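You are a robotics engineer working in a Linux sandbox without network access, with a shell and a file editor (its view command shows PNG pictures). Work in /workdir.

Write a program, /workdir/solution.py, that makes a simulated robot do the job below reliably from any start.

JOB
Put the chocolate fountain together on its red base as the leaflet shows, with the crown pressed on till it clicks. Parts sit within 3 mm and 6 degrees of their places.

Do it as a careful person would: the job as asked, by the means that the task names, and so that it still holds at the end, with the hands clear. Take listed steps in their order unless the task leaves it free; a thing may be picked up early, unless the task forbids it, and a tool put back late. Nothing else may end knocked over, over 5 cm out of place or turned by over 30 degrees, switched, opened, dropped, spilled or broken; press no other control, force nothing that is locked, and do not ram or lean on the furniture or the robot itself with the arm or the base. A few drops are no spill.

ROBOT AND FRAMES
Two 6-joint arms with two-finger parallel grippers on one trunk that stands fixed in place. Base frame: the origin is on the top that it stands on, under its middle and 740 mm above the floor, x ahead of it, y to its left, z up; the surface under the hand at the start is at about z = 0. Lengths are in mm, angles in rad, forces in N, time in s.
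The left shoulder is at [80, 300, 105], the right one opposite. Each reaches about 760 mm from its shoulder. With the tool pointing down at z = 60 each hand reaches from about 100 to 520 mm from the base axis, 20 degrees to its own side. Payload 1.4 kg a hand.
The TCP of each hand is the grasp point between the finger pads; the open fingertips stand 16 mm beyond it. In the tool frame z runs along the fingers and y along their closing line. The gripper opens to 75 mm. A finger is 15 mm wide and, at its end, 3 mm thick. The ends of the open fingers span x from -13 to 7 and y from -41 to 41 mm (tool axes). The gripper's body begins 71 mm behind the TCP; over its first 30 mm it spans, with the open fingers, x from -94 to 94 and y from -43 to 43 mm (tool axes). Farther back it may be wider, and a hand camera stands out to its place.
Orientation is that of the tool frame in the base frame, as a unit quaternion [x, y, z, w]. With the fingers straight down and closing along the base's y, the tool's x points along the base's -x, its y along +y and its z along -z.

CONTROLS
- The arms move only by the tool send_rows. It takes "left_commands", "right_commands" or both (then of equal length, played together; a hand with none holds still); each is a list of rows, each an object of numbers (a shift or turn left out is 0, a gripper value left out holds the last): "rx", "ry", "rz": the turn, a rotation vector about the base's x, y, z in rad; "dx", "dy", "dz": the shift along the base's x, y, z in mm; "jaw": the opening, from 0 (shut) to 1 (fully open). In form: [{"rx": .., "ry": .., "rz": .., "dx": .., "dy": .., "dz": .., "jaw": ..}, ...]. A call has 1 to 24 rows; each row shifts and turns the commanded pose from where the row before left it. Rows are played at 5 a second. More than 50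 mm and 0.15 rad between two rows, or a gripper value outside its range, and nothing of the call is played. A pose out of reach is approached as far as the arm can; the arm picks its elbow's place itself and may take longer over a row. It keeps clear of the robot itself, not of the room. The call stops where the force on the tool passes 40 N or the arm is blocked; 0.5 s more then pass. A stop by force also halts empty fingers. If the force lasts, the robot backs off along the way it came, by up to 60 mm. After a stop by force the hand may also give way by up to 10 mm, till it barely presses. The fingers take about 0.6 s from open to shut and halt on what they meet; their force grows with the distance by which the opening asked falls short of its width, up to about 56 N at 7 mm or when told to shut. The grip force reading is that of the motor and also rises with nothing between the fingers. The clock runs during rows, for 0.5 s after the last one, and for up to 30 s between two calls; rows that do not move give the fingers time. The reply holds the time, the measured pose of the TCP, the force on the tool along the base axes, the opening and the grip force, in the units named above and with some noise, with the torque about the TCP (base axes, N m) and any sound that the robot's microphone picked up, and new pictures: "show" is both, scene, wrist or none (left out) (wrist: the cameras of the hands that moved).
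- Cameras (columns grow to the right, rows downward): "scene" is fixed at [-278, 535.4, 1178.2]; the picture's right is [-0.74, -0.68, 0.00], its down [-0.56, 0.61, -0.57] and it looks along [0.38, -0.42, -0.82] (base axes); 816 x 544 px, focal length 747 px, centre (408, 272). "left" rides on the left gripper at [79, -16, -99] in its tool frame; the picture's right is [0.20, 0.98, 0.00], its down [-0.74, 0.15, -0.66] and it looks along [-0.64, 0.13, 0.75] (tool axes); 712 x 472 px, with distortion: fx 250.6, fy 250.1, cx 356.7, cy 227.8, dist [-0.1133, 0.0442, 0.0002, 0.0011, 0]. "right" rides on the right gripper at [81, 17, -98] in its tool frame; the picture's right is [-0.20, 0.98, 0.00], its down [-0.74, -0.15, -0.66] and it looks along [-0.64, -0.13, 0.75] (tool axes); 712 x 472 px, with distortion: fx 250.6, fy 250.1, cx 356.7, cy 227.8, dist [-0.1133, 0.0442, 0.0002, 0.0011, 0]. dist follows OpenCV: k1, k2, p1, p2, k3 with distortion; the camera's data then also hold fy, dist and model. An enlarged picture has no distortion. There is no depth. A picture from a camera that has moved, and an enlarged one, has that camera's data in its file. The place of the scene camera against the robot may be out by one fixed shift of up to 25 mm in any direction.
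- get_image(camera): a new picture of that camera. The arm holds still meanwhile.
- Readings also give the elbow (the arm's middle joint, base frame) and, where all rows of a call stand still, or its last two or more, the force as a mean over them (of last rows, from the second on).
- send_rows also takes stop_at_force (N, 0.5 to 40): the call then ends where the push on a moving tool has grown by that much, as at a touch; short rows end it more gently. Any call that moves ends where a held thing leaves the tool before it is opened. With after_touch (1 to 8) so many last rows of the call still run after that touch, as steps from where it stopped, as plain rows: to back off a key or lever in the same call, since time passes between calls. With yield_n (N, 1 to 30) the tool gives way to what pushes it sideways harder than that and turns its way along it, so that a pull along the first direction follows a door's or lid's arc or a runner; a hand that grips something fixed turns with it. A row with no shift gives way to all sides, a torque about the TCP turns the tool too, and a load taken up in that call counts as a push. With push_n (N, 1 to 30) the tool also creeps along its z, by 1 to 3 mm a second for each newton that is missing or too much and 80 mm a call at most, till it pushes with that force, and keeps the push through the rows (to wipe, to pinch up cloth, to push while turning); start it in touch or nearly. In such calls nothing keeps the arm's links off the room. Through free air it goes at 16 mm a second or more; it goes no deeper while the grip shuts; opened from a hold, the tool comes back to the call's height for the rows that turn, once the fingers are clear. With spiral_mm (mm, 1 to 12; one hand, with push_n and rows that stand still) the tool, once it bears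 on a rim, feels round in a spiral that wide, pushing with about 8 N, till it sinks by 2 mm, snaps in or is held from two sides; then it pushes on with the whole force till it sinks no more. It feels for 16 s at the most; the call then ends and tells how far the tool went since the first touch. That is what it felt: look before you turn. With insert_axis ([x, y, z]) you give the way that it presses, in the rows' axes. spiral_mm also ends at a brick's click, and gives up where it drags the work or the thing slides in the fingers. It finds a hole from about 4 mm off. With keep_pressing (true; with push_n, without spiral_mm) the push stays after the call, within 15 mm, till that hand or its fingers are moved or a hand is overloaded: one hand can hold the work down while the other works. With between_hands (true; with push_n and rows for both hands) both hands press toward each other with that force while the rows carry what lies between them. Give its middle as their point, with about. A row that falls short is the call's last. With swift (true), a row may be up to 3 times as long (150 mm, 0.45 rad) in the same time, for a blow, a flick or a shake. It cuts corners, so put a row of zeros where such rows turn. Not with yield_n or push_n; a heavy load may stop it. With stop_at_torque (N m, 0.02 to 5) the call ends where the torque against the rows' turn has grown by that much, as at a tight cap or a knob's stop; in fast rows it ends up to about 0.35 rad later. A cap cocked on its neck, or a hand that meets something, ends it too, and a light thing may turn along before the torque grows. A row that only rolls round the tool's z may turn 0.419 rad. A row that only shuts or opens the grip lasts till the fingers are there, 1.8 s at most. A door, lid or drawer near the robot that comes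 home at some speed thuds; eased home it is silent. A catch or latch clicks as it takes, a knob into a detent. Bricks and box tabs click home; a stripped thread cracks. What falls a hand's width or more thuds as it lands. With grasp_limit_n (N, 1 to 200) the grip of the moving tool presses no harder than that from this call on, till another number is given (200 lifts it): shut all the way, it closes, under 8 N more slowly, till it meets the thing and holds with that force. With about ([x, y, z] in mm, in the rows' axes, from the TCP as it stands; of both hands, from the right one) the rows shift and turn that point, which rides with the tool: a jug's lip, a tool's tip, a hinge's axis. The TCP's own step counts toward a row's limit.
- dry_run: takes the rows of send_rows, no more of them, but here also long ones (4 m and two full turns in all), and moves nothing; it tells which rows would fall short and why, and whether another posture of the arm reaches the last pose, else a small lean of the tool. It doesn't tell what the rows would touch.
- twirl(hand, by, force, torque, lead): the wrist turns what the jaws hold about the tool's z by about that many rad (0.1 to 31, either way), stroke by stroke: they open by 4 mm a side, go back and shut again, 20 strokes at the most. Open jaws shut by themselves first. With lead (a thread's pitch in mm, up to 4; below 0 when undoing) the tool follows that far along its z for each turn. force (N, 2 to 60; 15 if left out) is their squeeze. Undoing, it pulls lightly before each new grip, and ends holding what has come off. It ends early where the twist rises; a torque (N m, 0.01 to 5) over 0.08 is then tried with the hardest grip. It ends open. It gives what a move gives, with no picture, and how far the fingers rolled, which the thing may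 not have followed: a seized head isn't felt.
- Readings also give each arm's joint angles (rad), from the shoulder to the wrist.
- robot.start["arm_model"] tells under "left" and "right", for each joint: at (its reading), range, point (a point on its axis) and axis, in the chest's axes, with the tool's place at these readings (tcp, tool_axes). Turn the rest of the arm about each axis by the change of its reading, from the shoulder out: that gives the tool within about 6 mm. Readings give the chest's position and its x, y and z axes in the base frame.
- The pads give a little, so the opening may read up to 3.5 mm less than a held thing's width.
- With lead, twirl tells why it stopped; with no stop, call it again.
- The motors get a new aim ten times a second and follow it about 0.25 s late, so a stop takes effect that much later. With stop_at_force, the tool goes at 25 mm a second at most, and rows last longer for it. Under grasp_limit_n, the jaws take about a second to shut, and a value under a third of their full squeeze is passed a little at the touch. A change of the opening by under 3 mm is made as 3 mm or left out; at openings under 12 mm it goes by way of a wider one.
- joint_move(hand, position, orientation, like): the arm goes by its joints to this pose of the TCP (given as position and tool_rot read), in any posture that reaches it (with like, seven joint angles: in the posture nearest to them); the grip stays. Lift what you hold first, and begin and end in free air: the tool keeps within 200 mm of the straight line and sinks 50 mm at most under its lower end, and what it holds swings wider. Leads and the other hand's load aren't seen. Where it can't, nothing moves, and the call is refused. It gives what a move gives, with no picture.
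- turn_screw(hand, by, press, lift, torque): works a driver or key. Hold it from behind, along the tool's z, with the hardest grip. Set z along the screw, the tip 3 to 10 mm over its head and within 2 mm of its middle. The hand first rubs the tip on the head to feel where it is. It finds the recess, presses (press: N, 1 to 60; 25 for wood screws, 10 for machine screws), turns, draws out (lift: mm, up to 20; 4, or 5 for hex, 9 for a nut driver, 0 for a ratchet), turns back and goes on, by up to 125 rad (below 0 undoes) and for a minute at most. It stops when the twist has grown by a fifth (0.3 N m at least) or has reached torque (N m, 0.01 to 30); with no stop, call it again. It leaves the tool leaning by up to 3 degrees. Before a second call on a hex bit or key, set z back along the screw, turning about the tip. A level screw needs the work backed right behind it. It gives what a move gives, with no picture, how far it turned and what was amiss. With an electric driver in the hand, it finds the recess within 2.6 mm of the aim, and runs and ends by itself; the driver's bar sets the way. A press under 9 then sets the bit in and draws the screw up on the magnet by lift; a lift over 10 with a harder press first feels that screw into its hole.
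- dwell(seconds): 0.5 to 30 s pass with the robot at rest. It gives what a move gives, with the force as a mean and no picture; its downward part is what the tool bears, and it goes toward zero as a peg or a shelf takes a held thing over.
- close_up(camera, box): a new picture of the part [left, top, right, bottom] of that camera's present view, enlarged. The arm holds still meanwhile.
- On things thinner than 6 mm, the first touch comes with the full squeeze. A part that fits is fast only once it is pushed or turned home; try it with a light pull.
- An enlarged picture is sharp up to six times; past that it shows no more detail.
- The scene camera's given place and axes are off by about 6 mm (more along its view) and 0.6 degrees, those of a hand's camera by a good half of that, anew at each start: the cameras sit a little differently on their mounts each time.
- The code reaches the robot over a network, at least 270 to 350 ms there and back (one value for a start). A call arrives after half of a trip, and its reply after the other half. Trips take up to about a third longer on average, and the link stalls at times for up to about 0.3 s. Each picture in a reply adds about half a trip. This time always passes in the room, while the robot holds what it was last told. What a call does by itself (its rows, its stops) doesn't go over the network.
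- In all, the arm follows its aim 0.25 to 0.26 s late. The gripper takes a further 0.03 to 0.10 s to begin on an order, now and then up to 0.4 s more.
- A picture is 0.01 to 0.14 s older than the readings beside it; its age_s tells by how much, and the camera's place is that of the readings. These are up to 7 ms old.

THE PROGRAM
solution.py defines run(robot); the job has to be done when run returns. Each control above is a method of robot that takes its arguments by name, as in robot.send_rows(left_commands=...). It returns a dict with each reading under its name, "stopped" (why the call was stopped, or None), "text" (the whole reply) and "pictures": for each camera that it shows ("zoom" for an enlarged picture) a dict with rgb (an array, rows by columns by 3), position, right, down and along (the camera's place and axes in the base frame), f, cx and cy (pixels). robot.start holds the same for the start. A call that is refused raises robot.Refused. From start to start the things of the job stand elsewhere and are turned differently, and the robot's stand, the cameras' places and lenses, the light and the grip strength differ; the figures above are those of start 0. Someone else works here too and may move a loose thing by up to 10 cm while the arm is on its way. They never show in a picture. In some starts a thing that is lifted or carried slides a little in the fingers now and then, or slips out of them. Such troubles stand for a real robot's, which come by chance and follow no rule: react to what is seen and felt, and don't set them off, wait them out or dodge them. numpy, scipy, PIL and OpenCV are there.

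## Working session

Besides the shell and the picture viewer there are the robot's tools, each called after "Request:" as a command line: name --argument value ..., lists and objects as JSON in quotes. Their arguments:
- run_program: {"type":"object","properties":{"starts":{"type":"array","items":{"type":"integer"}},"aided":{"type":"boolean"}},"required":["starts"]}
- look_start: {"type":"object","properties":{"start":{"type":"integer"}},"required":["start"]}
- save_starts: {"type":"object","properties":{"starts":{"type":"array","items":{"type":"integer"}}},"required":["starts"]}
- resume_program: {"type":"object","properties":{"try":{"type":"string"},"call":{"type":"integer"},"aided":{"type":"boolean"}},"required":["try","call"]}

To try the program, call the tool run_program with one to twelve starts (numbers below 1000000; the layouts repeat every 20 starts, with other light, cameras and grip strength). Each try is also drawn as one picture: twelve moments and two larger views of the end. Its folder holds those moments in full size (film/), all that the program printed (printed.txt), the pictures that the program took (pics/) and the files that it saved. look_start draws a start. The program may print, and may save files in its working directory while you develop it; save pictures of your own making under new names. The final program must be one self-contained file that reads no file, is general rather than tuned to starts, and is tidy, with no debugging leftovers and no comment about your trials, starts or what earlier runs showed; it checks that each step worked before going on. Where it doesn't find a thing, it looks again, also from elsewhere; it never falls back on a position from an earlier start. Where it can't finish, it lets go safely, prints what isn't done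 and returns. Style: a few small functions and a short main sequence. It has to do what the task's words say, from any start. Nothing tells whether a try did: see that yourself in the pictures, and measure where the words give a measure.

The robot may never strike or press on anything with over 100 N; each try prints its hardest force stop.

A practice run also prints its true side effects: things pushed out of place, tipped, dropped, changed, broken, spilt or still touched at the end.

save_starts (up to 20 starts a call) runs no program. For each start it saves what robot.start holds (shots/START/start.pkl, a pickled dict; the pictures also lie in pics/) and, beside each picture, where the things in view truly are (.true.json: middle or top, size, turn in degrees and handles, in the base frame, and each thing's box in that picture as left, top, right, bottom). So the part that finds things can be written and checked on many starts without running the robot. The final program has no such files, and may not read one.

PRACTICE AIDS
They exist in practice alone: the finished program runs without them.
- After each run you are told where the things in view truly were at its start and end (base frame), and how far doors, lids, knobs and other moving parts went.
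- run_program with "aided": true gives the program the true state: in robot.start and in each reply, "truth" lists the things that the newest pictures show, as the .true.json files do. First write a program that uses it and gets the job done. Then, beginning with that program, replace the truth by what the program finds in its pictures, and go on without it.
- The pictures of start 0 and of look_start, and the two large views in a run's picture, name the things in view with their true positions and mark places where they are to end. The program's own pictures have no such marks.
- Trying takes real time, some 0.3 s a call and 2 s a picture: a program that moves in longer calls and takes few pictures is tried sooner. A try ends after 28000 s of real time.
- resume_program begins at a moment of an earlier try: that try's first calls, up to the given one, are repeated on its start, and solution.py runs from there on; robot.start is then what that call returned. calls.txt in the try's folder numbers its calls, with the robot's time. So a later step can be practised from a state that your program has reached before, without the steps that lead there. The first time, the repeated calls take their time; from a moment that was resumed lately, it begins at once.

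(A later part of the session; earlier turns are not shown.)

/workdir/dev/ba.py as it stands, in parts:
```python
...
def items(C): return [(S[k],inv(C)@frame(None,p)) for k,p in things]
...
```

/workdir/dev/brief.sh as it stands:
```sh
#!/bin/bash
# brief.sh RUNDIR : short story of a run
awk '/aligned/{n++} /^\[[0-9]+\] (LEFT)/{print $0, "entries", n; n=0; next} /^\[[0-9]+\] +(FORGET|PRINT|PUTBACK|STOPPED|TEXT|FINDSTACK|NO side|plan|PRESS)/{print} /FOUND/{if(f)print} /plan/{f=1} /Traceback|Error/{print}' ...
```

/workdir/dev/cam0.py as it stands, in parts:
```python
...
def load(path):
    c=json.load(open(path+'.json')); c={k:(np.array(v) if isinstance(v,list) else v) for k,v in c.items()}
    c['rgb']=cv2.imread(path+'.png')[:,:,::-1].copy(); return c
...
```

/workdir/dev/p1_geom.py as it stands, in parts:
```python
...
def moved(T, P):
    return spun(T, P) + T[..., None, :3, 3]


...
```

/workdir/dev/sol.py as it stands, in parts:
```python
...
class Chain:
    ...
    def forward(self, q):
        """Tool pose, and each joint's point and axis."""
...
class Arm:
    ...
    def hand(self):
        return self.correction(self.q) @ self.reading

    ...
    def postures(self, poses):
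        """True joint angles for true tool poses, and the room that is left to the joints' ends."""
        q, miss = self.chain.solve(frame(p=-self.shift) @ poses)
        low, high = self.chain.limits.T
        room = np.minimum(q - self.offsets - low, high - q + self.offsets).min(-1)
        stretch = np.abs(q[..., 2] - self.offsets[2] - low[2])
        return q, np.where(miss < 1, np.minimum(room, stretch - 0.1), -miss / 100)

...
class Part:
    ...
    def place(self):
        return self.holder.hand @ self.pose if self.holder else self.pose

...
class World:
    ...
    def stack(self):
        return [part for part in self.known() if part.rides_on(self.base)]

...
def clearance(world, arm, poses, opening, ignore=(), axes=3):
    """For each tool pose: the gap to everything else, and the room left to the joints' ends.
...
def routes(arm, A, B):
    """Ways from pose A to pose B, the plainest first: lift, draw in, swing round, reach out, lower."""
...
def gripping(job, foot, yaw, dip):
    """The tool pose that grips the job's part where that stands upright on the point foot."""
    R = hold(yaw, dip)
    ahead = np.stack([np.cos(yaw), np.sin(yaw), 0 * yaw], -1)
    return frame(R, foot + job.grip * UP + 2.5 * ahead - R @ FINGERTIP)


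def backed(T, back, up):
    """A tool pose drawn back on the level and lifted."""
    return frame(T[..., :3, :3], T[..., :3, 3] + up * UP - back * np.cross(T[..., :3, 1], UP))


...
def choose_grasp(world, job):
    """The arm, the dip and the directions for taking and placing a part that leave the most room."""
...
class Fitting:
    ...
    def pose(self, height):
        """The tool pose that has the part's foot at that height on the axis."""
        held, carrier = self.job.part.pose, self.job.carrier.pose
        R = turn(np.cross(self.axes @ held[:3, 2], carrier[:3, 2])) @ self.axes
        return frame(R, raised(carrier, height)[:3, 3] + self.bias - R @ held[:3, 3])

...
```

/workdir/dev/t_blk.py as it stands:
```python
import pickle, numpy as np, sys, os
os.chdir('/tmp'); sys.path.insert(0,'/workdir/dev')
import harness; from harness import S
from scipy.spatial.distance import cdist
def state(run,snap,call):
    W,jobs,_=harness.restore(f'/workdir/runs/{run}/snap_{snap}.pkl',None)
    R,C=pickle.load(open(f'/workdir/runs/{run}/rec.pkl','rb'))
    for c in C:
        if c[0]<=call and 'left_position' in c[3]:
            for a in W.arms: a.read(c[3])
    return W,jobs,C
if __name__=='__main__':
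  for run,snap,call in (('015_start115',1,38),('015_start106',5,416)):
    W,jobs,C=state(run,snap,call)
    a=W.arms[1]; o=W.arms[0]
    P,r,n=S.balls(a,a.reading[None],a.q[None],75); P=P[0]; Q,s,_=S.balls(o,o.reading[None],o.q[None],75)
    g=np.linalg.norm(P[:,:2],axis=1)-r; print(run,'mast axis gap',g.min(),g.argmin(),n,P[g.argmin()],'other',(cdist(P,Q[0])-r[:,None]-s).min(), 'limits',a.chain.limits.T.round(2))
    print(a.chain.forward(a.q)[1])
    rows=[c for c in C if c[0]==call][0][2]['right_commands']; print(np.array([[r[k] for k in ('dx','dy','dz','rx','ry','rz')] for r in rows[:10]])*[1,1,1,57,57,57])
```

```bash
cd /workdir/dev; cat > t_keep.py <<'E'
import pickle, numpy as np, sol as S, collections
np.set_printoptions(precision=0,suppress=True,linewidth=200)
D=pickle.load(open('/tmp/probe.pkl','rb'))
OK=[];BAD=[]
for run,side,way,q,miss,k,w,short,ch in D:
    s=1 if side=='left' else -1
    J=ch.forward(q)[1]
    for i in range(1,min(k,len(way))):
        if miss[i]<1: OK.append((way[i],J[i],q[i],s))
    if 'body' in w and 2<k<len(way) and miss[k]<1: BAD.append((way[k],J[k],q[k],s,short))
def arr(L): return [np.array(x) for x in zip(*L)]
ok=arr(OK); bad=arr(BAD)
def seg(P,A,B):
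    d=B-A; t=np.clip(((P-A)*d).sum(-1)/(d*d).sum(-1),0,1); return np.linalg.norm(P-A-t[...,None]*d,axis=-1),t
if __name__=='__main__':
  print(len(OK),len(BAD))
  def feats(T,J,q,s,*_):
    cam=np.einsum('nij,nj->ni',T[:,:3,:3],np.column_stack([90+0*s,-16*s,-112+0*s]))+T[:,:3,3]
    tcp=T[:,:3,3]; foot=J[:,0]*[1,1,0]
    F={}
    for name,P in dict(cam=cam,tcp=tcp,back=tcp-100*T[:,:3,2],j5=J[:,4],j6=J[:,5]).items():
        F[name+'_foot']=seg(P,foot,J[:,0]+[0,0,40])[0]; F[name+'_up']=seg(P,J[:,1],J[:,2])[0]; F[name+'_mast']=np.hypot(P[:,0],P[:,1])
    return F
  a,b=feats(*ok),feats(*bad)
  for k in a: print(k,'ok',np.percentile(a[k],[0,0.02,0.1,0.5,2]),'bad',np.percentile(b[k],[0,10,30,50,70,90]))
E
python3 t_keep.py
```

```text
45208 807
cam_foot ok [53. 57. 66. 74. 83.] bad [ 44.  65.  71.  75.  88. 137.]
cam_up ok [51. 55. 57. 61. 69.] bad [ 45.  53.  57.  63.  92. 127.]
cam_mast ok [ 4. 18. 33. 58. 89.] bad [ 24. 195. 271. 310. 352. 385.]
tcp_foot ok [130. 130. 130. 133. 149.] bad [130. 130. 159. 187. 206. 216.]
tcp_up ok [111. 111. 112. 118. 132.] bad [111. 126. 149. 173. 188. 202.]
tcp_mast ok [ 8. 14. 23. 40. 64.] bad [ 10. 186. 283. 356. 418. 468.]
back_foot ok [ 83.  88.  97. 109. 126.] bad [ 74. 100. 119. 136. 150. 161.]
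back_up ok [ 64.  69.  78.  90. 108.] bad [ 57.  81. 101. 117. 133. 144.]
back_mast ok [ 2.  9. 22. 50. 83.] bad [  1. 215. 280. 335. 378. 418.]
j5_foot ok [128. 134. 143. 161. 185.] bad [123. 157. 184. 201. 226. 248.]
j5_up ok [112. 118. 126. 145. 168.] bad [105. 142. 168. 187. 212. 233.]
j5_mast ok [ 2.  6. 18. 39. 72.] bad [ 11. 201. 276. 343. 396. 442.]
j6_foot ok [ 93. 102. 112. 128. 149.] bad [ 87. 120. 144. 165. 185. 201.]
j6_up ok [ 77.  85.  94. 111. 132.] bad [ 71. 104. 126. 148. 170. 188.]
j6_mast ok [ 2. 13. 23. 49. 81.] bad [  4. 216. 278. 336. 380. 425.]
```

```bash
cd /workdir/dev; python3 - <<'E'
from t_keep import *
from itertools import product
def near(T,J,q,s,*_):
    return seg(T[:,:3,3]-80*T[:,:3,2],J[:,1],J[:,2])[0]<190
m=near(*ok); o=[a[m] for a in ok]; print(m.sum())
mb=(np.hypot(*bad[0][:,:2,3].T)>150)&near(*bad); b=[a[mb] for a in bad]; print(mb.sum(),len(mb))
def dist(T,J,q,s,p):
    P=np.einsum('nij,nj->ni',T[:,:3,:3],np.column_stack([p[0]+0*s,-p[1]*s,p[2]+0*s]))+T[:,:3,3]
    return {'up':seg(P,J[:,1],J[:,2])[0],'foot':seg(P,J[:,0]*[1,1,0],J[:,0])[0]}
C=[]
for p in product(range(-100,101,20),range(-100,101,20),range(-150,-30,20)):
    A,B=dist(*o[:4],p),dist(*b[:4],p)
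    for k in A:
        th=np.percentile(A[k],0.3); C.append((p,k,th,B[k]<th+2))
left=np.ones(mb.sum(),bool)
for it in range(7):
    p,k,th,c=max(C,key=lambda c:(c[3]&left).sum()); print(p,k,round(th),(c&left).sum(),'of',left.sum()); left&=~c
E
```

```text
14608
742 807
(80, 20, -110) up 62 322 of 742
(-40, 0, -50) up 120 137 of 420
(80, 0, -130) up 49 75 of 283
(100, 0, -110) up 43 37 of 208
(20, 20, -130) foot 89 32 of 171
(80, -80, -150) foot 24 15 of 139
(80, 0, -70) foot 73 15 of 124
```

```bash
cd /workdir/dev; python3 - <<'E'
from t_keep import *
from scipy.spatial import cKDTree
import cv2
def loc(T,J,q,s,*_):
    P=np.stack([J[:,0]*[1,1,0]+[0,0,20],J[:,0],J[:,1]]+[J[:,1]+t*(J[:,2]-J[:,1]) for t in (0.15,0.3,0.45,0.6,0.8,1)],1)
    L=np.einsum('nji,nkj->nki',T[:,:3,:3],P-T[:,None,:3,3]); L[...,1]*=-s[:,None]; return L
mb=(np.hypot(*bad[0][:,:2,3].T)>150); b=[a[mb] for a in bad]
A,B=loc(*ok),loc(*b)
d=np.stack([cKDTree(A[:,k]).query(B[:,k])[0] for k in range(A.shape[1])],1)
print(np.bincount(d.argmax(1)), np.percentile(d.max(1),[10,50,90]))
img=np.full((900,1500,3),255,np.uint8)
for c,k in enumerate((1,2,3,4,5)):
  for r,(z0,z1) in enumerate(((-260,-170),(-170,-110),(-110,-40))):
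    for L,col,sz in ((A,(0,170,0),1),(B,(0,0,255),2)):
        for p in L[(L[:,k,2]>z0)&(L[:,k,2]<z1),k]:
            if abs(p[1])<210 and -120<p[0]<290: cv2.circle(img,(int(c*300+150+p[1]*0.7),int(r*300+90+p[0]*0.7)),sz,col,-1)
    cv2.circle(img,(c*300+150,r*300+90),4,(0,0,0),-1); cv2.circle(img,(int(c*300+150+16*.7),int(r*300+90+63)),4,(255,0,0),-1)
cv2.imwrite('/workdir/pics/dbg.png',img)
D=pickle.load(open('/workdir/runs/016_start15/probe.pkl','rb'))[0]
for x in D[:4]: print(x[2][:700]); print('--')
E
```

```text
[226  99  80  77  84  76  64  32   5] [ 6.  9. 10.]
right hand would fall short: row 2, 4, 5, 6, 7, 8, 9, 10, 11, 12, 13, 14, 15, 16, 17, 18, 19, 20, 21, 22, 23 (row 2: the arm would meet the robot's body; short by 5.0 mm and 0.017 rad; no clear posture reaches the last pose from here; it does with the tool turned by [-0.087, 0.384, 0.349] rad about the base axes)
--
every row is in reach
--
every row is in reach
--
right hand would fall short: row 22, 23 (row 22: joint 4 at its end (1 is at the shoulder); short by 9.0 mm and 0.0 rad; no clear posture reaches the last pose from here; it does with the tool turned by [-0.105, 0.175, -0.157] rad about the base axes)
--
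```

View /workdir/pics/dbg.png

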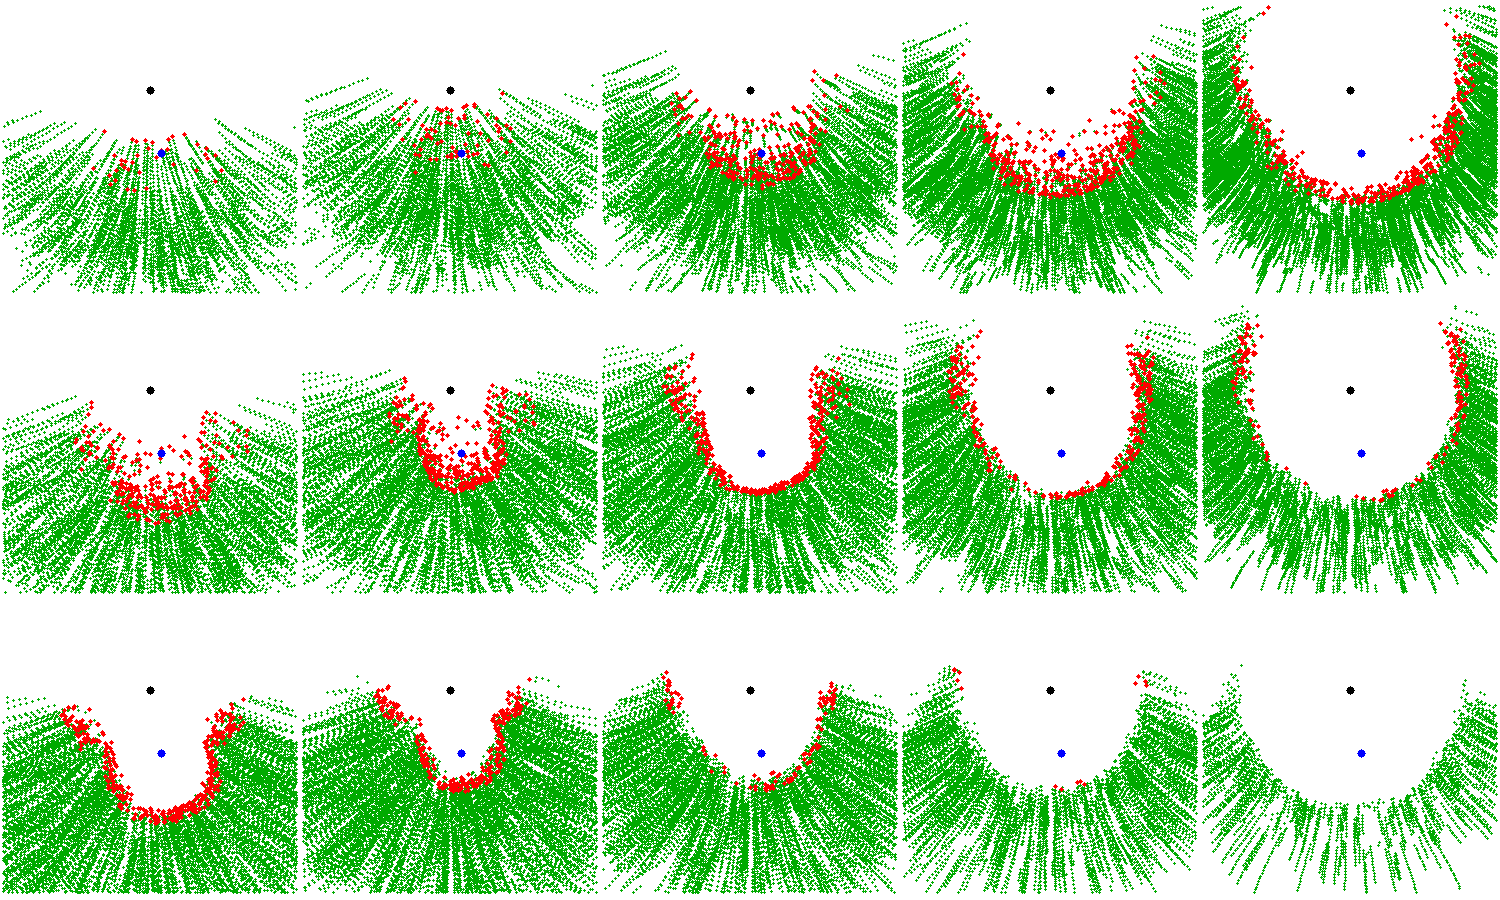

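```bash
cd /workdir/dev; python3 - <<'E'
from t_keep import *
from scipy.optimize import minimize
def near(T,J,q,s,*_):
    return seg(T[:,:3,3]-80*T[:,:3,2],J[:,1],J[:,2])[0]<185
m=near(*ok); o=[a[m][::2] for a in ok]
mb=(np.hypot(*bad[0][:,:2,3].T)>150)&near(*bad); b=[a[mb] for a in bad]
def gap(x,T,J,q,s,*_):
    G=[]
    for p,ru,rf in (((x[0],x[1],x[2]),x[3],x[4]),((x[5],x[6],x[7]),x[8],x[9]),((x[5],-x[6],x[7]),x[8],x[9])):
        P=np.einsum('nij,nj->ni',T[:,:3,:3],np.column_stack([p[0]+0*s,-p[1]*s,p[2]+0*s]))+T[:,:3,3]
        G+=[seg(P,J[:,1],J[:,2])[0]-ru,seg(P,J[:,0]*[1,1,0],J[:,0])[0]-rf]
    return np.min(G,0)
def loss(x): return np.logaddexp(0,-gap(x,*o)/2).sum()*0.5+np.logaddexp(0,gap(x,*b)/2).sum()
x=np.array([88,8,-110,60,75,-10,40,-80,65,80.])
r=minimize(loss,x,method='Powell',options=dict(maxiter=12)); x=r.x; print(x,r.fun)
print('ok',np.percentile(gap(x,*o),[0,0.1,1,3,10]),'bad',np.percentile(gap(x,*b),[1,10,50,90,97,99,100]))
x=np.round(x); 
# mast
mb=(np.hypot(*bad[0][:,:2,3].T)<=150)
def mg(T,J,q,s,*_):
    P=np.concatenate([S.moved(T,S.HAND_BALLS[:,:3]),J[:,3:5]],1); return (np.hypot(P[...,0],P[...,1])-np.r_[S.HAND_BALLS[:,3],40,40]).min(1)
print('mast bad',np.sort(mg(*[a[mb] for a in bad])));print(np.percentile(mg(*ok),[0,0.1,1,3]))
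E
```

```text
[  81.   16. -113.   66.   85.  -12.   51.  -76.   65.   75.] 1223.3174826646955
ok [-28. -22.  -7.  -1.   6.] bad [-34. -15.  -6.   3.  28.  34.  40.]
mast bad [-41. -35. -33. -30. -29. -29. -29. -29. -28. -26. -24. -20. -20. -18. -17. -15. -13. -12. -12. -11. -11. -11. -10. -10.  -9.  -9.  -9.  -8.  -8.  -8.  -8.  -7.  -4.  -4.  -3.   1.   2.   3.   7.
   8.  10.  11.  11.  12.  13.  14.  24.  24.  25.  26.  30.  32.  36.  90.  98.  99. 110. 112. 119. 124. 126. 127. 132. 147.]
[-41. -28.  -8.  16.]
```

```bash
cd /workdir/dev; python3 - <<'E'
from t_keep import *
def gap(x,T,J,q,s,*_):
    G=[]
    for p,ru,rf in (((x[0],x[1],x[2]),x[3],x[4]),((x[5],x[6],x[7]),x[8],x[9]),((x[5],-x[6],x[7]),x[8],x[9])):
        P=np.einsum('nij,nj->ni',T[:,:3,:3],np.column_stack([p[0]+0*s,-p[1]*s,p[2]+0*s]))+T[:,:3,3]
        G+=[seg(P,J[:,1],J[:,2])[0]-ru,seg(P,J[:,0]*[1,1,0],J[:,0])[0]-rf]
    return np.min(G,0)
x=[81,16,-113,66,85,-12,51,-76,65,75]
def mg(T,J,q,s,*_):
    H=np.vstack([S.HAND_BALLS,[[0,40,5,10],[0,-40,5,10],[-10,45,-40,18],[-10,-45,-40,18]]])
    P=np.concatenate([S.moved(T,H[:,:3]),J[:,3:5]],1); return (np.hypot(P[...,0],P[...,1])-np.r_[H[:,3],40,40]).min(1)
g=gap(x,*bad); m=mg(*bad)
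for i in np.where((g>6)&(m>30))[0]:
    T,J,q,s,sh=[a[i] for a in bad]; cam=S.moved(T,np.array([[90,-16*s,-112.]]))[0]
    print(int(g[i]),int(m[i]),'tcp',T[:3,3]*[1,s,1],'cam',cam*[1,s,1],'q',q*57.3*[s,1,1,1,1,1],sh)
print(np.sort(m[g>6]))
E
```

```text
15 321 tcp [206. 484.  76.] cam [100. 389.  49.] q [-69. -54. 164.  13.  61. -17.] 7.0
19 198 tcp [233. 257.  62.] cam [100. 204.  40.] q [-54. -56. 161.  43. 144.  53.] 12.0
30 183 tcp [230. 138.  36.] cam [ 97. 195.  46.] q [ 52. -38. 160.  14. 106.  16.] 4.0
30 201 tcp [237. 238.  48.] cam [100. 192.  46.] q [-48. -48. 160.  36. 133.  47.] 4.0
27 364 tcp [235. 410.  45.] cam [ 90. 408.  39.] q [ 61. -37. 157.  31.  42. -54.] 10.0
13 376 tcp [184. 414.  50.] cam [ 40. 423.  39.] q [ 84. -26. 150.  62.  35. -98.] 8.0
16 202 tcp [242. 226.  62.] cam [101. 209.  36.] q [ 53. -62. 166.  28. 135.  32.] 11.0
8 197 tcp [217. 277.  42.] cam [ 97. 198.  29.] q [-54. -47. 161.  53. 146.  74.] 10.0
6 215 tcp [243. 185.  72.] cam [106. 224.  48.] q [ 45. -65. 166.  20. 109.  11.] 8.0
6 184 tcp [197. 240.  44.] cam [ 64. 188.  68.] q [ 53. -48. 155.  54. 128.  61.] 12.0
33 392 tcp [187. 438.  36.] cam [ 43. 423.  37.] q [ 80. -30. 154.  44.  40. -75.] 5.0
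37 385 tcp [219. 415.  33.] cam [ 76. 421.  53.] q [ 59. -31. 153.  38.  51. -60.] 8.0
38 141 tcp [197.  98.  27.] cam [ 80. 182.  29.] q [ 65. -37. 164.   4. 108.  15.] 5.0
21 127 tcp [190. 179.  75.] cam [ 48. 178.  47.] q [ 88. -43. 155.  53. 151.  73.] 6.0
31 351 tcp [183. 511.  33.] cam [ 79. 412.  16.] q [-78. -38. 167.   0.  56. -25.] 6.0
10 314 tcp [224. 441. 103.] cam [ 96. 387.  63.] q [-73. -58. 160.  25.  40. -30.] 6.0
15 345 tcp [231. 432.  44.] cam [ 92. 392.  37.] q [ 61. -43. 162.  21.  51. -36.] 11.0
37 143 tcp [200. 149.  54.] cam [ 60. 179.  33.] q [ 78. -50. 164.  25. 138.  40.] 11.0
29 159 tcp [201. 192.  32.] cam [ 57. 179.  38.] q [ 67. -44. 160.  39. 133.  56.] 9.0
20 359 tcp [210. 427.  49.] cam [ 73. 404.   9.] q [-83. -37. 163.  34.  24. -67.] 5.0
34 156 tcp [204. 114.  28.] cam [ 84. 189.  61.] q [-58. -29. 154.  19. 102.  15.] 6.0
14 219 tcp [242. 184.  29.] cam [103. 215.  54.] q [ 40. -39. 159.  21. 103.  16.] 8.0
27 205 tcp [243. 204.  28.] cam [ 98. 196.  28.] q [ 48. -47. 165.  20. 124.  32.] 6.0
26 136 tcp [183.  89.  51.] cam [ 87. 197.  52.] q [ 63. -42. 160.  11.  97.   6.] 9.0
28 339 tcp [197. 503.  48.] cam [ 92. 406.  24.] q [-74. -44. 167.   2.  58. -21.] 4.0
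23 155 tcp [203. 114.  42.] cam [ 87. 198.  23.] q [ 63. -52. 170.   5. 107.  11.] 13.0
24 355 tcp [197. 491.  69.] cam [ 81. 404.  62.] q [ 72. -43. 157.  20.  58. -28.] 9.0
23 201 tcp [242. 227.  63.] cam [101. 201.  44.] q [ 52. -56. 162.  31. 135.  38.] 7.0
8 189 tcp [224. 146.  60.] cam [105. 221.  27.] q [ 49. -67. 172.  12.  99.   5.] 13.0
36 164 tcp [207. 156.  47.] cam [ 66. 180.  59.] q [ 63. -42. 157.  30. 122.  36.] 5.0
11 227 tcp [244. 265.  34.] cam [107. 218.  33.] q [ 35. -55. 165.  30. 125.  34.] 9.0
18 127 tcp [172. 175.  94.] cam [ 32. 188.  61.] q [100. -43. 151.  66. 154.  84.] 9.0
8 136 tcp [183. 199.  72.] cam [ 39. 184.  60.] q [-85. -43. 152.  63. 146.  80.] 9.0
26 158 tcp [215. 178.  60.] cam [ 76. 190.  22.] q [-77. -59. 168.  27. 147.  41.] 12.0
24 198 tcp [237. 240.  51.] cam [100. 198.  34.] q [-53. -54. 163.  35. 140.  47.] 9.0
27 348 tcp [194. 493.  71.] cam [ 78. 409.  52.] q [-77. -44. 159.  17.  51. -30.] 9.0
18 362 tcp [197. 427.  75.] cam [ 55. 402.  69.] q [ 76. -41. 151.  48.  40. -62.] 8.0
18 144 tcp [195. 199.  78.] cam [ 52. 185.  62.] q [-80. -47. 153.  57. 146.  70.] 10.0
6 215 tcp [244. 170.  29.] cam [113. 231.  32.] q [-38. -46. 166.  11.  95.   4.] 3.0
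19 353 tcp [230. 352.  60.] cam [ 97. 405.  37.] q [ 61. -31. 153.  57.  30. -88.] 8.0
6 354 tcp [205. 364.  59.] cam [ 73. 423.  54.] q [ -66.  -27.  148.   68.   37. -101.] 6.0
34 149 tcp [205. 103.  54.] cam [ 89. 188.  35.] q [ 64. -48. 166.   5. 108.  12.] 5.0
8 228 tcp [228. 300.  53.] cam [108. 220.  66.] q [-25. -54. 157.  44. 124.  41.] 4.0
29 143 tcp [193.  95.  41.] cam [ 87. 194.  47.] q [-62. -39. 160.  10.  99.   8.] 7.0
8 188 tcp [221. 187.  33.] cam [ 81. 210.   6.] q [-63. -67. 174.  21. 131.  27.] 12.0
18 170 tcp [219. 247.  87.] cam [ 88. 193.  61.] q [ 66. -47. 153.  60. 151.  74.] 6.0
18 210 tcp [232. 256.  63.] cam [ 97. 204.  58.] q [-46. -54. 158.  43. 134.  47.] 11.0
30 144 tcp [194.  96.  71.] cam [ 91. 192.  40.] q [ 65. -56. 168.   6. 104.   7.] 6.0
13 311 tcp [232. 446.  67.] cam [107. 385.  27.] q [-67. -58. 170.  10.  47. -23.] 4.0
34 387 tcp [163. 457.  41.] cam [ 24. 417.  46.] q [-87. -31. 153.  45.  42. -71.] 6.0
28 176 tcp [227. 197.  74.] cam [ 84. 191.  56.] q [ 63. -54. 159.  35. 137.  41.] 11.0
35 131 tcp [184.  90.  75.] cam [ 77. 184.  54.] q [ 71. -51. 163.  10. 110.  12.] 6.0
18 342 tcp [223. 340.  32.] cam [ 97. 409.  48.] q [ 44. -34. 154.  49.  46. -74.] 5.0
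19 189 tcp [237. 240.  75.] cam [102. 205.  39.] q [-60. -60. 163.  37. 148.  45.] 11.0
13 292 tcp [150. 442.  42.] cam [163. 304.   3.] q [ -4. -46. 166.  49. 157.  77.] 3.0
39 386 tcp [197. 454.  93.] cam [ 60. 425.  56.] q [ 89. -33. 149.  49.  25. -73.] 5.0
28 161 tcp [216. 196.  39.] cam [ 73. 188.  18.] q [ 71. -51. 166.  32. 143.  51.] 4.0
10 323 tcp [237. 307.  61.] cam [113. 380.  57.] q [ 37. -43. 154.  49.  40. -64.] 3.0
35 172 tcp [223. 144.  47.] cam [ 84. 185.  42.] q [-61. -45. 162.  17. 120.  25.] 7.0
16 175 tcp [217. 199.  36.] cam [ 75. 201.  14.] q [-67. -59. 169.  29. 139.  41.] 12.0
[-41. -35. -33. -30. -29. -29. -29. -29. -28. -26. -24. -20. -20. -18. -17. -15. -13. -13. -12. -11. -11. -11. -10. -10.  -9.  -9.  -9.  -8.  -8.  -8.  -8.  -7.  -4.  -4.  -4.  -3.  -1.   1.   2.
   2.   3.   5.   5.   6.   7.  10.  11.  12.  13.  13.  15.  17.  24.  24. 127. 128. 132. 136. 137. 141. 143. 143. 144. 145. 150. 156. 157. 159. 160. 161. 164. 171. 172. 176. 176. 183. 184. 188.
 190. 190. 197. 198. 199. 201. 201. 203. 206. 211. 215. 215. 220. 228. 229. 292. 312. 314. 322. 323. 340. 342. 345. 348. 351. 354. 354. 355. 360. 362. 364. 377. 385. 386. 388. 392.]
```

```bash
cd /workdir/dev; ./brief.sh ../runs/015_start113 130 | tail -32; echo; ./brief.sh ../runs/015_start104 130 | tail -60
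```

```text
[24] plan basin left [ 42.   29.3 -54.1] [330.1 451.5   5.1]
[75] LEFT basin True rel [-0.1 -0.3 69.4] tilt [-0.1 -0.1] world [284.3 201.   69.7] [0.2 0. ] entries 1
[75] plan auger right [36.  30.  65.9] [371.6 -38.5   5.1]
[128] LEFT auger True rel [-0.1 -0.  90.4] tilt [-0.   0.1] world [284.4 199.6  90.7] [ 0.1 -0.2] entries 1
[128] plan tower left [ 29.  -10.1 -54.1] [370.3  38.4   4.9]
[213] LEFT tower True rel [-0.9 -0.9 74.3] tilt [0.2 0.2] world [285.  202.2  74.8] [-0.  0.] entries 2
[213] plan large tier left [ 33.  -46.4 -53.5] [ 257.7 -153.5    4.9]
[280] LEFT large tier True rel [-0.1 -0.6 46.8] tilt [-0.1  0.1] world [285.9 201.6 121.5] [ 0.2 -0. ] entries 1
[280] plan first sleeve left [ 37.  -77.2 -43.6] [ 374.7 -188.4    4.7]
[283] PRINT the left arm has no clear way
[283] plan first sleeve left [ 37.  -77.2 -43.6] [ 374.7 -188.4    4.7]
[283] PRINT the left arm has no clear way
[283] plan first sleeve left [ 37.  -77.2 -43.6] [ 374.7 -188.4    4.7]
[283] PRINT the left arm has no clear way
[283] plan first sleeve left [ 37.  -77.2 -43.6] [ 374.7 -188.4    4.7]
[283] PRINT the left arm has no clear way
[283] plan first sleeve left [ 37.  -77.2 -43.6] [ 374.7 -188.4    4.7]
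[283] PRINT the left arm has no clear way
[283] plan first sleeve left [ 37.  -77.2 -43.6] [ 374.7 -188.4    4.7]
[283] PRINT the left arm has no clear way
[284] PRINT Not in place: first sleeve, middle tier, second sleeve, small tier, crown

[25] plan basin left [ 42.  -20.5 -54.6] [347.3 192.8   5.1]
[75] LEFT basin True rel [-0.3  0.  69.5] tilt [-0.  -0.1] world [309.7 -50.4  69.5] [0.2 0.1] entries 1
[75] plan auger right [36.  31.6 45. ] [ 393.7 -290.6    5.1]
[132] LEFT auger True rel [-0.  -0.3 90.3] tilt [0.1 0.2] world [309.8 -49.6  90.5] [-0.1  0.1] entries 1
[132] plan tower right [29.  44.6 45.1] [ 394.  -213.3    4.8]
[210] LEFT tower True rel [-0.5 -0.2 74.2] tilt [ 0.2 -0. ] world [309.8 -49.9  74.4] [-0.   0.1] entries 2
[210] plan large tier right [33.   4.5 45. ] [ 278.4 -404.2    5. ]
[267] LEFT large tier True rel [-0.3  0.2 47.1] tilt [0.1 0. ] world [310.3 -50.1 121.4] [-0.  0.] entries 1
[267] plan first sleeve right [ 37.  -11.2  45. ] [ 395.1 -366.3    4.6]
[324] LEFT first sleeve True rel [-1.4 -0.9 80.9] tilt [-0.3  0.2] world [311.3 -47.7 155.1] [ 0.6 -0.2] entries 1
[324] plan middle tier right [ 37.  -16.9  45.2] [ 276.6 -249.8    5. ]
[385] LEFT middle tier True rel [-0.5 -0.5 93.1] tilt [ 0.2 -0.1] world [310.1 -47.3 167.2] [ 0.  -0.1] entries 1
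[385] plan second sleeve right [ 41.  -22.8  45.3] [ 395.3 -441.1    4.6]
[441] LEFT second sleeve True rel [ -0.7  -0.3 127.5] tilt [-0.1  0. ] world [311.2 -47.5 201.4] [ 0.4 -0.3] entries 1
[441] plan small tier left [ 37.  -29.9 -54.3] [385. 358.   5.]
[519] LEFT small tier True rel [ -0.5   0.4 138.9] tilt [ 0.5 -0.1] world [311.5 -48.9 212.8] [-0.1  0. ] entries 2
[519] plan crown left [ 42.  -18.3 -54.4] [269.5 343.6   5. ]
[532] PRINT the fingers missed the crown
[532] plan crown left [ 42.  -17.6 -54.6] [269.7 346.    5.1]
[544] PRINT the fingers missed the crown
[544] plan crown left [ 42.  -17.3 -54.6] [269.7 347.1   5.1]
[555] PRINT the fingers missed the crown
[555] plan crown left [ 42.   42.5 -54.6] [270.2 346.6   5.2]
[576] FINDSTACK False [308.3 -50.4   0.3]
[577] FINDSTACK False [308.5 -50.6   0.3]
[577] PRINT watch failed
[581] FINDSTACK True [ 300.1 -101.6    0.3]
[587] FINDSTACK False [ 301.  -105.9    0.3]
[588] FINDSTACK False [ 297.2 -104.4    0.3]
[588] PRINT watch failed
[598] PUTBACK
[604] TEXT heard: thud
[624] PRINT the crown is not seen in the fingers
[624] plan crown left [ 42.  -16.9 -59.2] [277.1 350.6   5.2]
[628] FORGET crown [277.1 350.6   5.2]
[630] PRINT the crown is not where it was
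[634] STOPPED stopped in row 6 (left hand): the force on the tool passed its limit at 62 N (the readings are from after the stop);
[635] PRINT the left arm was stopped: stopped in row 6 (left hand): the force on the tool passed its limit at 62 N (the readings a
[636] PRINT Not in place: crown
```

```bash
cd /workdir/dev; python3 - <<'E'
from t_blk import *
from sol import *
W,jobs,C=state('015_start113',5,283)
job=jobs[4]; g=choose_grasp(W,job); arm=g.arm
print([(p.name,p.place[:3,3]) for p in W.parts]); print([a.hand[:3,3] for a in W.arms], arm.offsets*57.3)
goal=backed(gripping(job,job.part.pose[:3,3],g.take_yaw,g.dip),*job.standoff)
ends=clearance(W,arm,np.array([arm.hand,goal]),arm.opening); print(ends[0],ends[1]*100,goal[:3,3],arm.postures(goal[None])[0]*57.3)
for way in routes(arm,arm.hand,goal):
    gap,room=clearance(W,arm,way,arm.opening); k=gap.argmin(); j=room.argmin()
    print(len(way),'gap',round(gap.min()),k,way[k,:3,3],'room',round(room.min(),2),j,way[j,:3,3])
E
```

```text
[280] [('base', array([283.5, 201.1,   0.6])), ('basin', array([284. , 201.4,  69.9])), ('auger', array([283.9, 201.3,  90.9])), ('tower', array([285.1, 201.6,  74.6])), ('large tier', array([285.9, 201.6, 121.5])), ('first sleeve', array([ 374.7, -188.4,    4.7])), ('middle tier', array([253.8,   0.6,   5.3])), ('second sleeve', array([ 373.6, -114.3,    4.6])), ('small tier', array([356.2, 621. ,   5.3])), ('crown', array([242.8, 601.4,   4.9]))]
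[280] [array([254.8, 246.2, 175.9]), array([ 240.8, -428.6,  290. ])] [-0.7  0.  -0.2  3.  -0.2  0.8]
[280] [25.9 59. ] [ 48.  118.9] [ 368.8 -162.7  113.5] [[ 51.7  29.5  83.   17.4  69.9 -16. ]]
[280] 28 gap -36 8 [337.5 148.9 155.8] room 0.58 0 [265.5 237.6 173.6]
[280] 29 gap -36 8 [262.6 147.  142.8] room 0.55 0 [257.8 236.3 172.2]
[280] 31 gap -30 19 [238.   33.3 113.5] room 0.49 15 [190.4 104.6 113.5]
[280] 31 gap -26 8 [337.5 148.9 174. ] room 0.57 0 [265.5 237.6 175.7]
[280] 37 gap -23 15 [362.4  92.9 230. ] room 0.3 2 [254.8 246.2 230. ]
[280] 41 gap -23 17 [362.4  92.9 275. ] room 0.15 4 [254.8 246.2 275. ]
[280] 32 gap -34 8 [262.6 147.  172.8] room 0.54 0 [257.8 236.3 175.5]
[280] 45 gap -11 19 [362.4  92.9 310. ] room -0.05 6 [254.8 246.2 310. ]
[280] 32 gap -18 4 [245.1 193.  173.8] room 0.52 0 [254.  235.6 175.4]
[280] 47 gap 11 20 [362.4  92.9 345. ] room -0.43 7 [254.8 246.2 345. ]
[280] 38 gap -25 9 [265.  170.6 230. ] room 0.3 2 [254.8 246.2 230. ]
[280] 38 gap -18 7 [245.1 193.  230. ] room 0.3 2 [254.8 246.2 230. ]
[280] 42 gap -4 9 [264.9 193.6 275. ] room 0.15 4 [254.8 246.2 275. ]
[280] 42 gap -4 10 [241.4 182.4 275. ] room 0.15 4 [254.8 246.2 275. ]
[280] 46 gap 31 11 [264.9 193.6 310. ] room -0.05 6 [254.8 246.2 310. ]
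[280] 47 gap 31 12 [242.9 186.6 310. ] room -0.05 6 [254.8 246.2 310. ]
[280] 48 gap 32 3 [254.8 246.2 260.4] room -0.43 7 [254.8 246.2 345. ]
[280] 49 gap 32 3 [254.8 246.2 260.4] room -0.43 7 [254.8 246.2 345. ]
```

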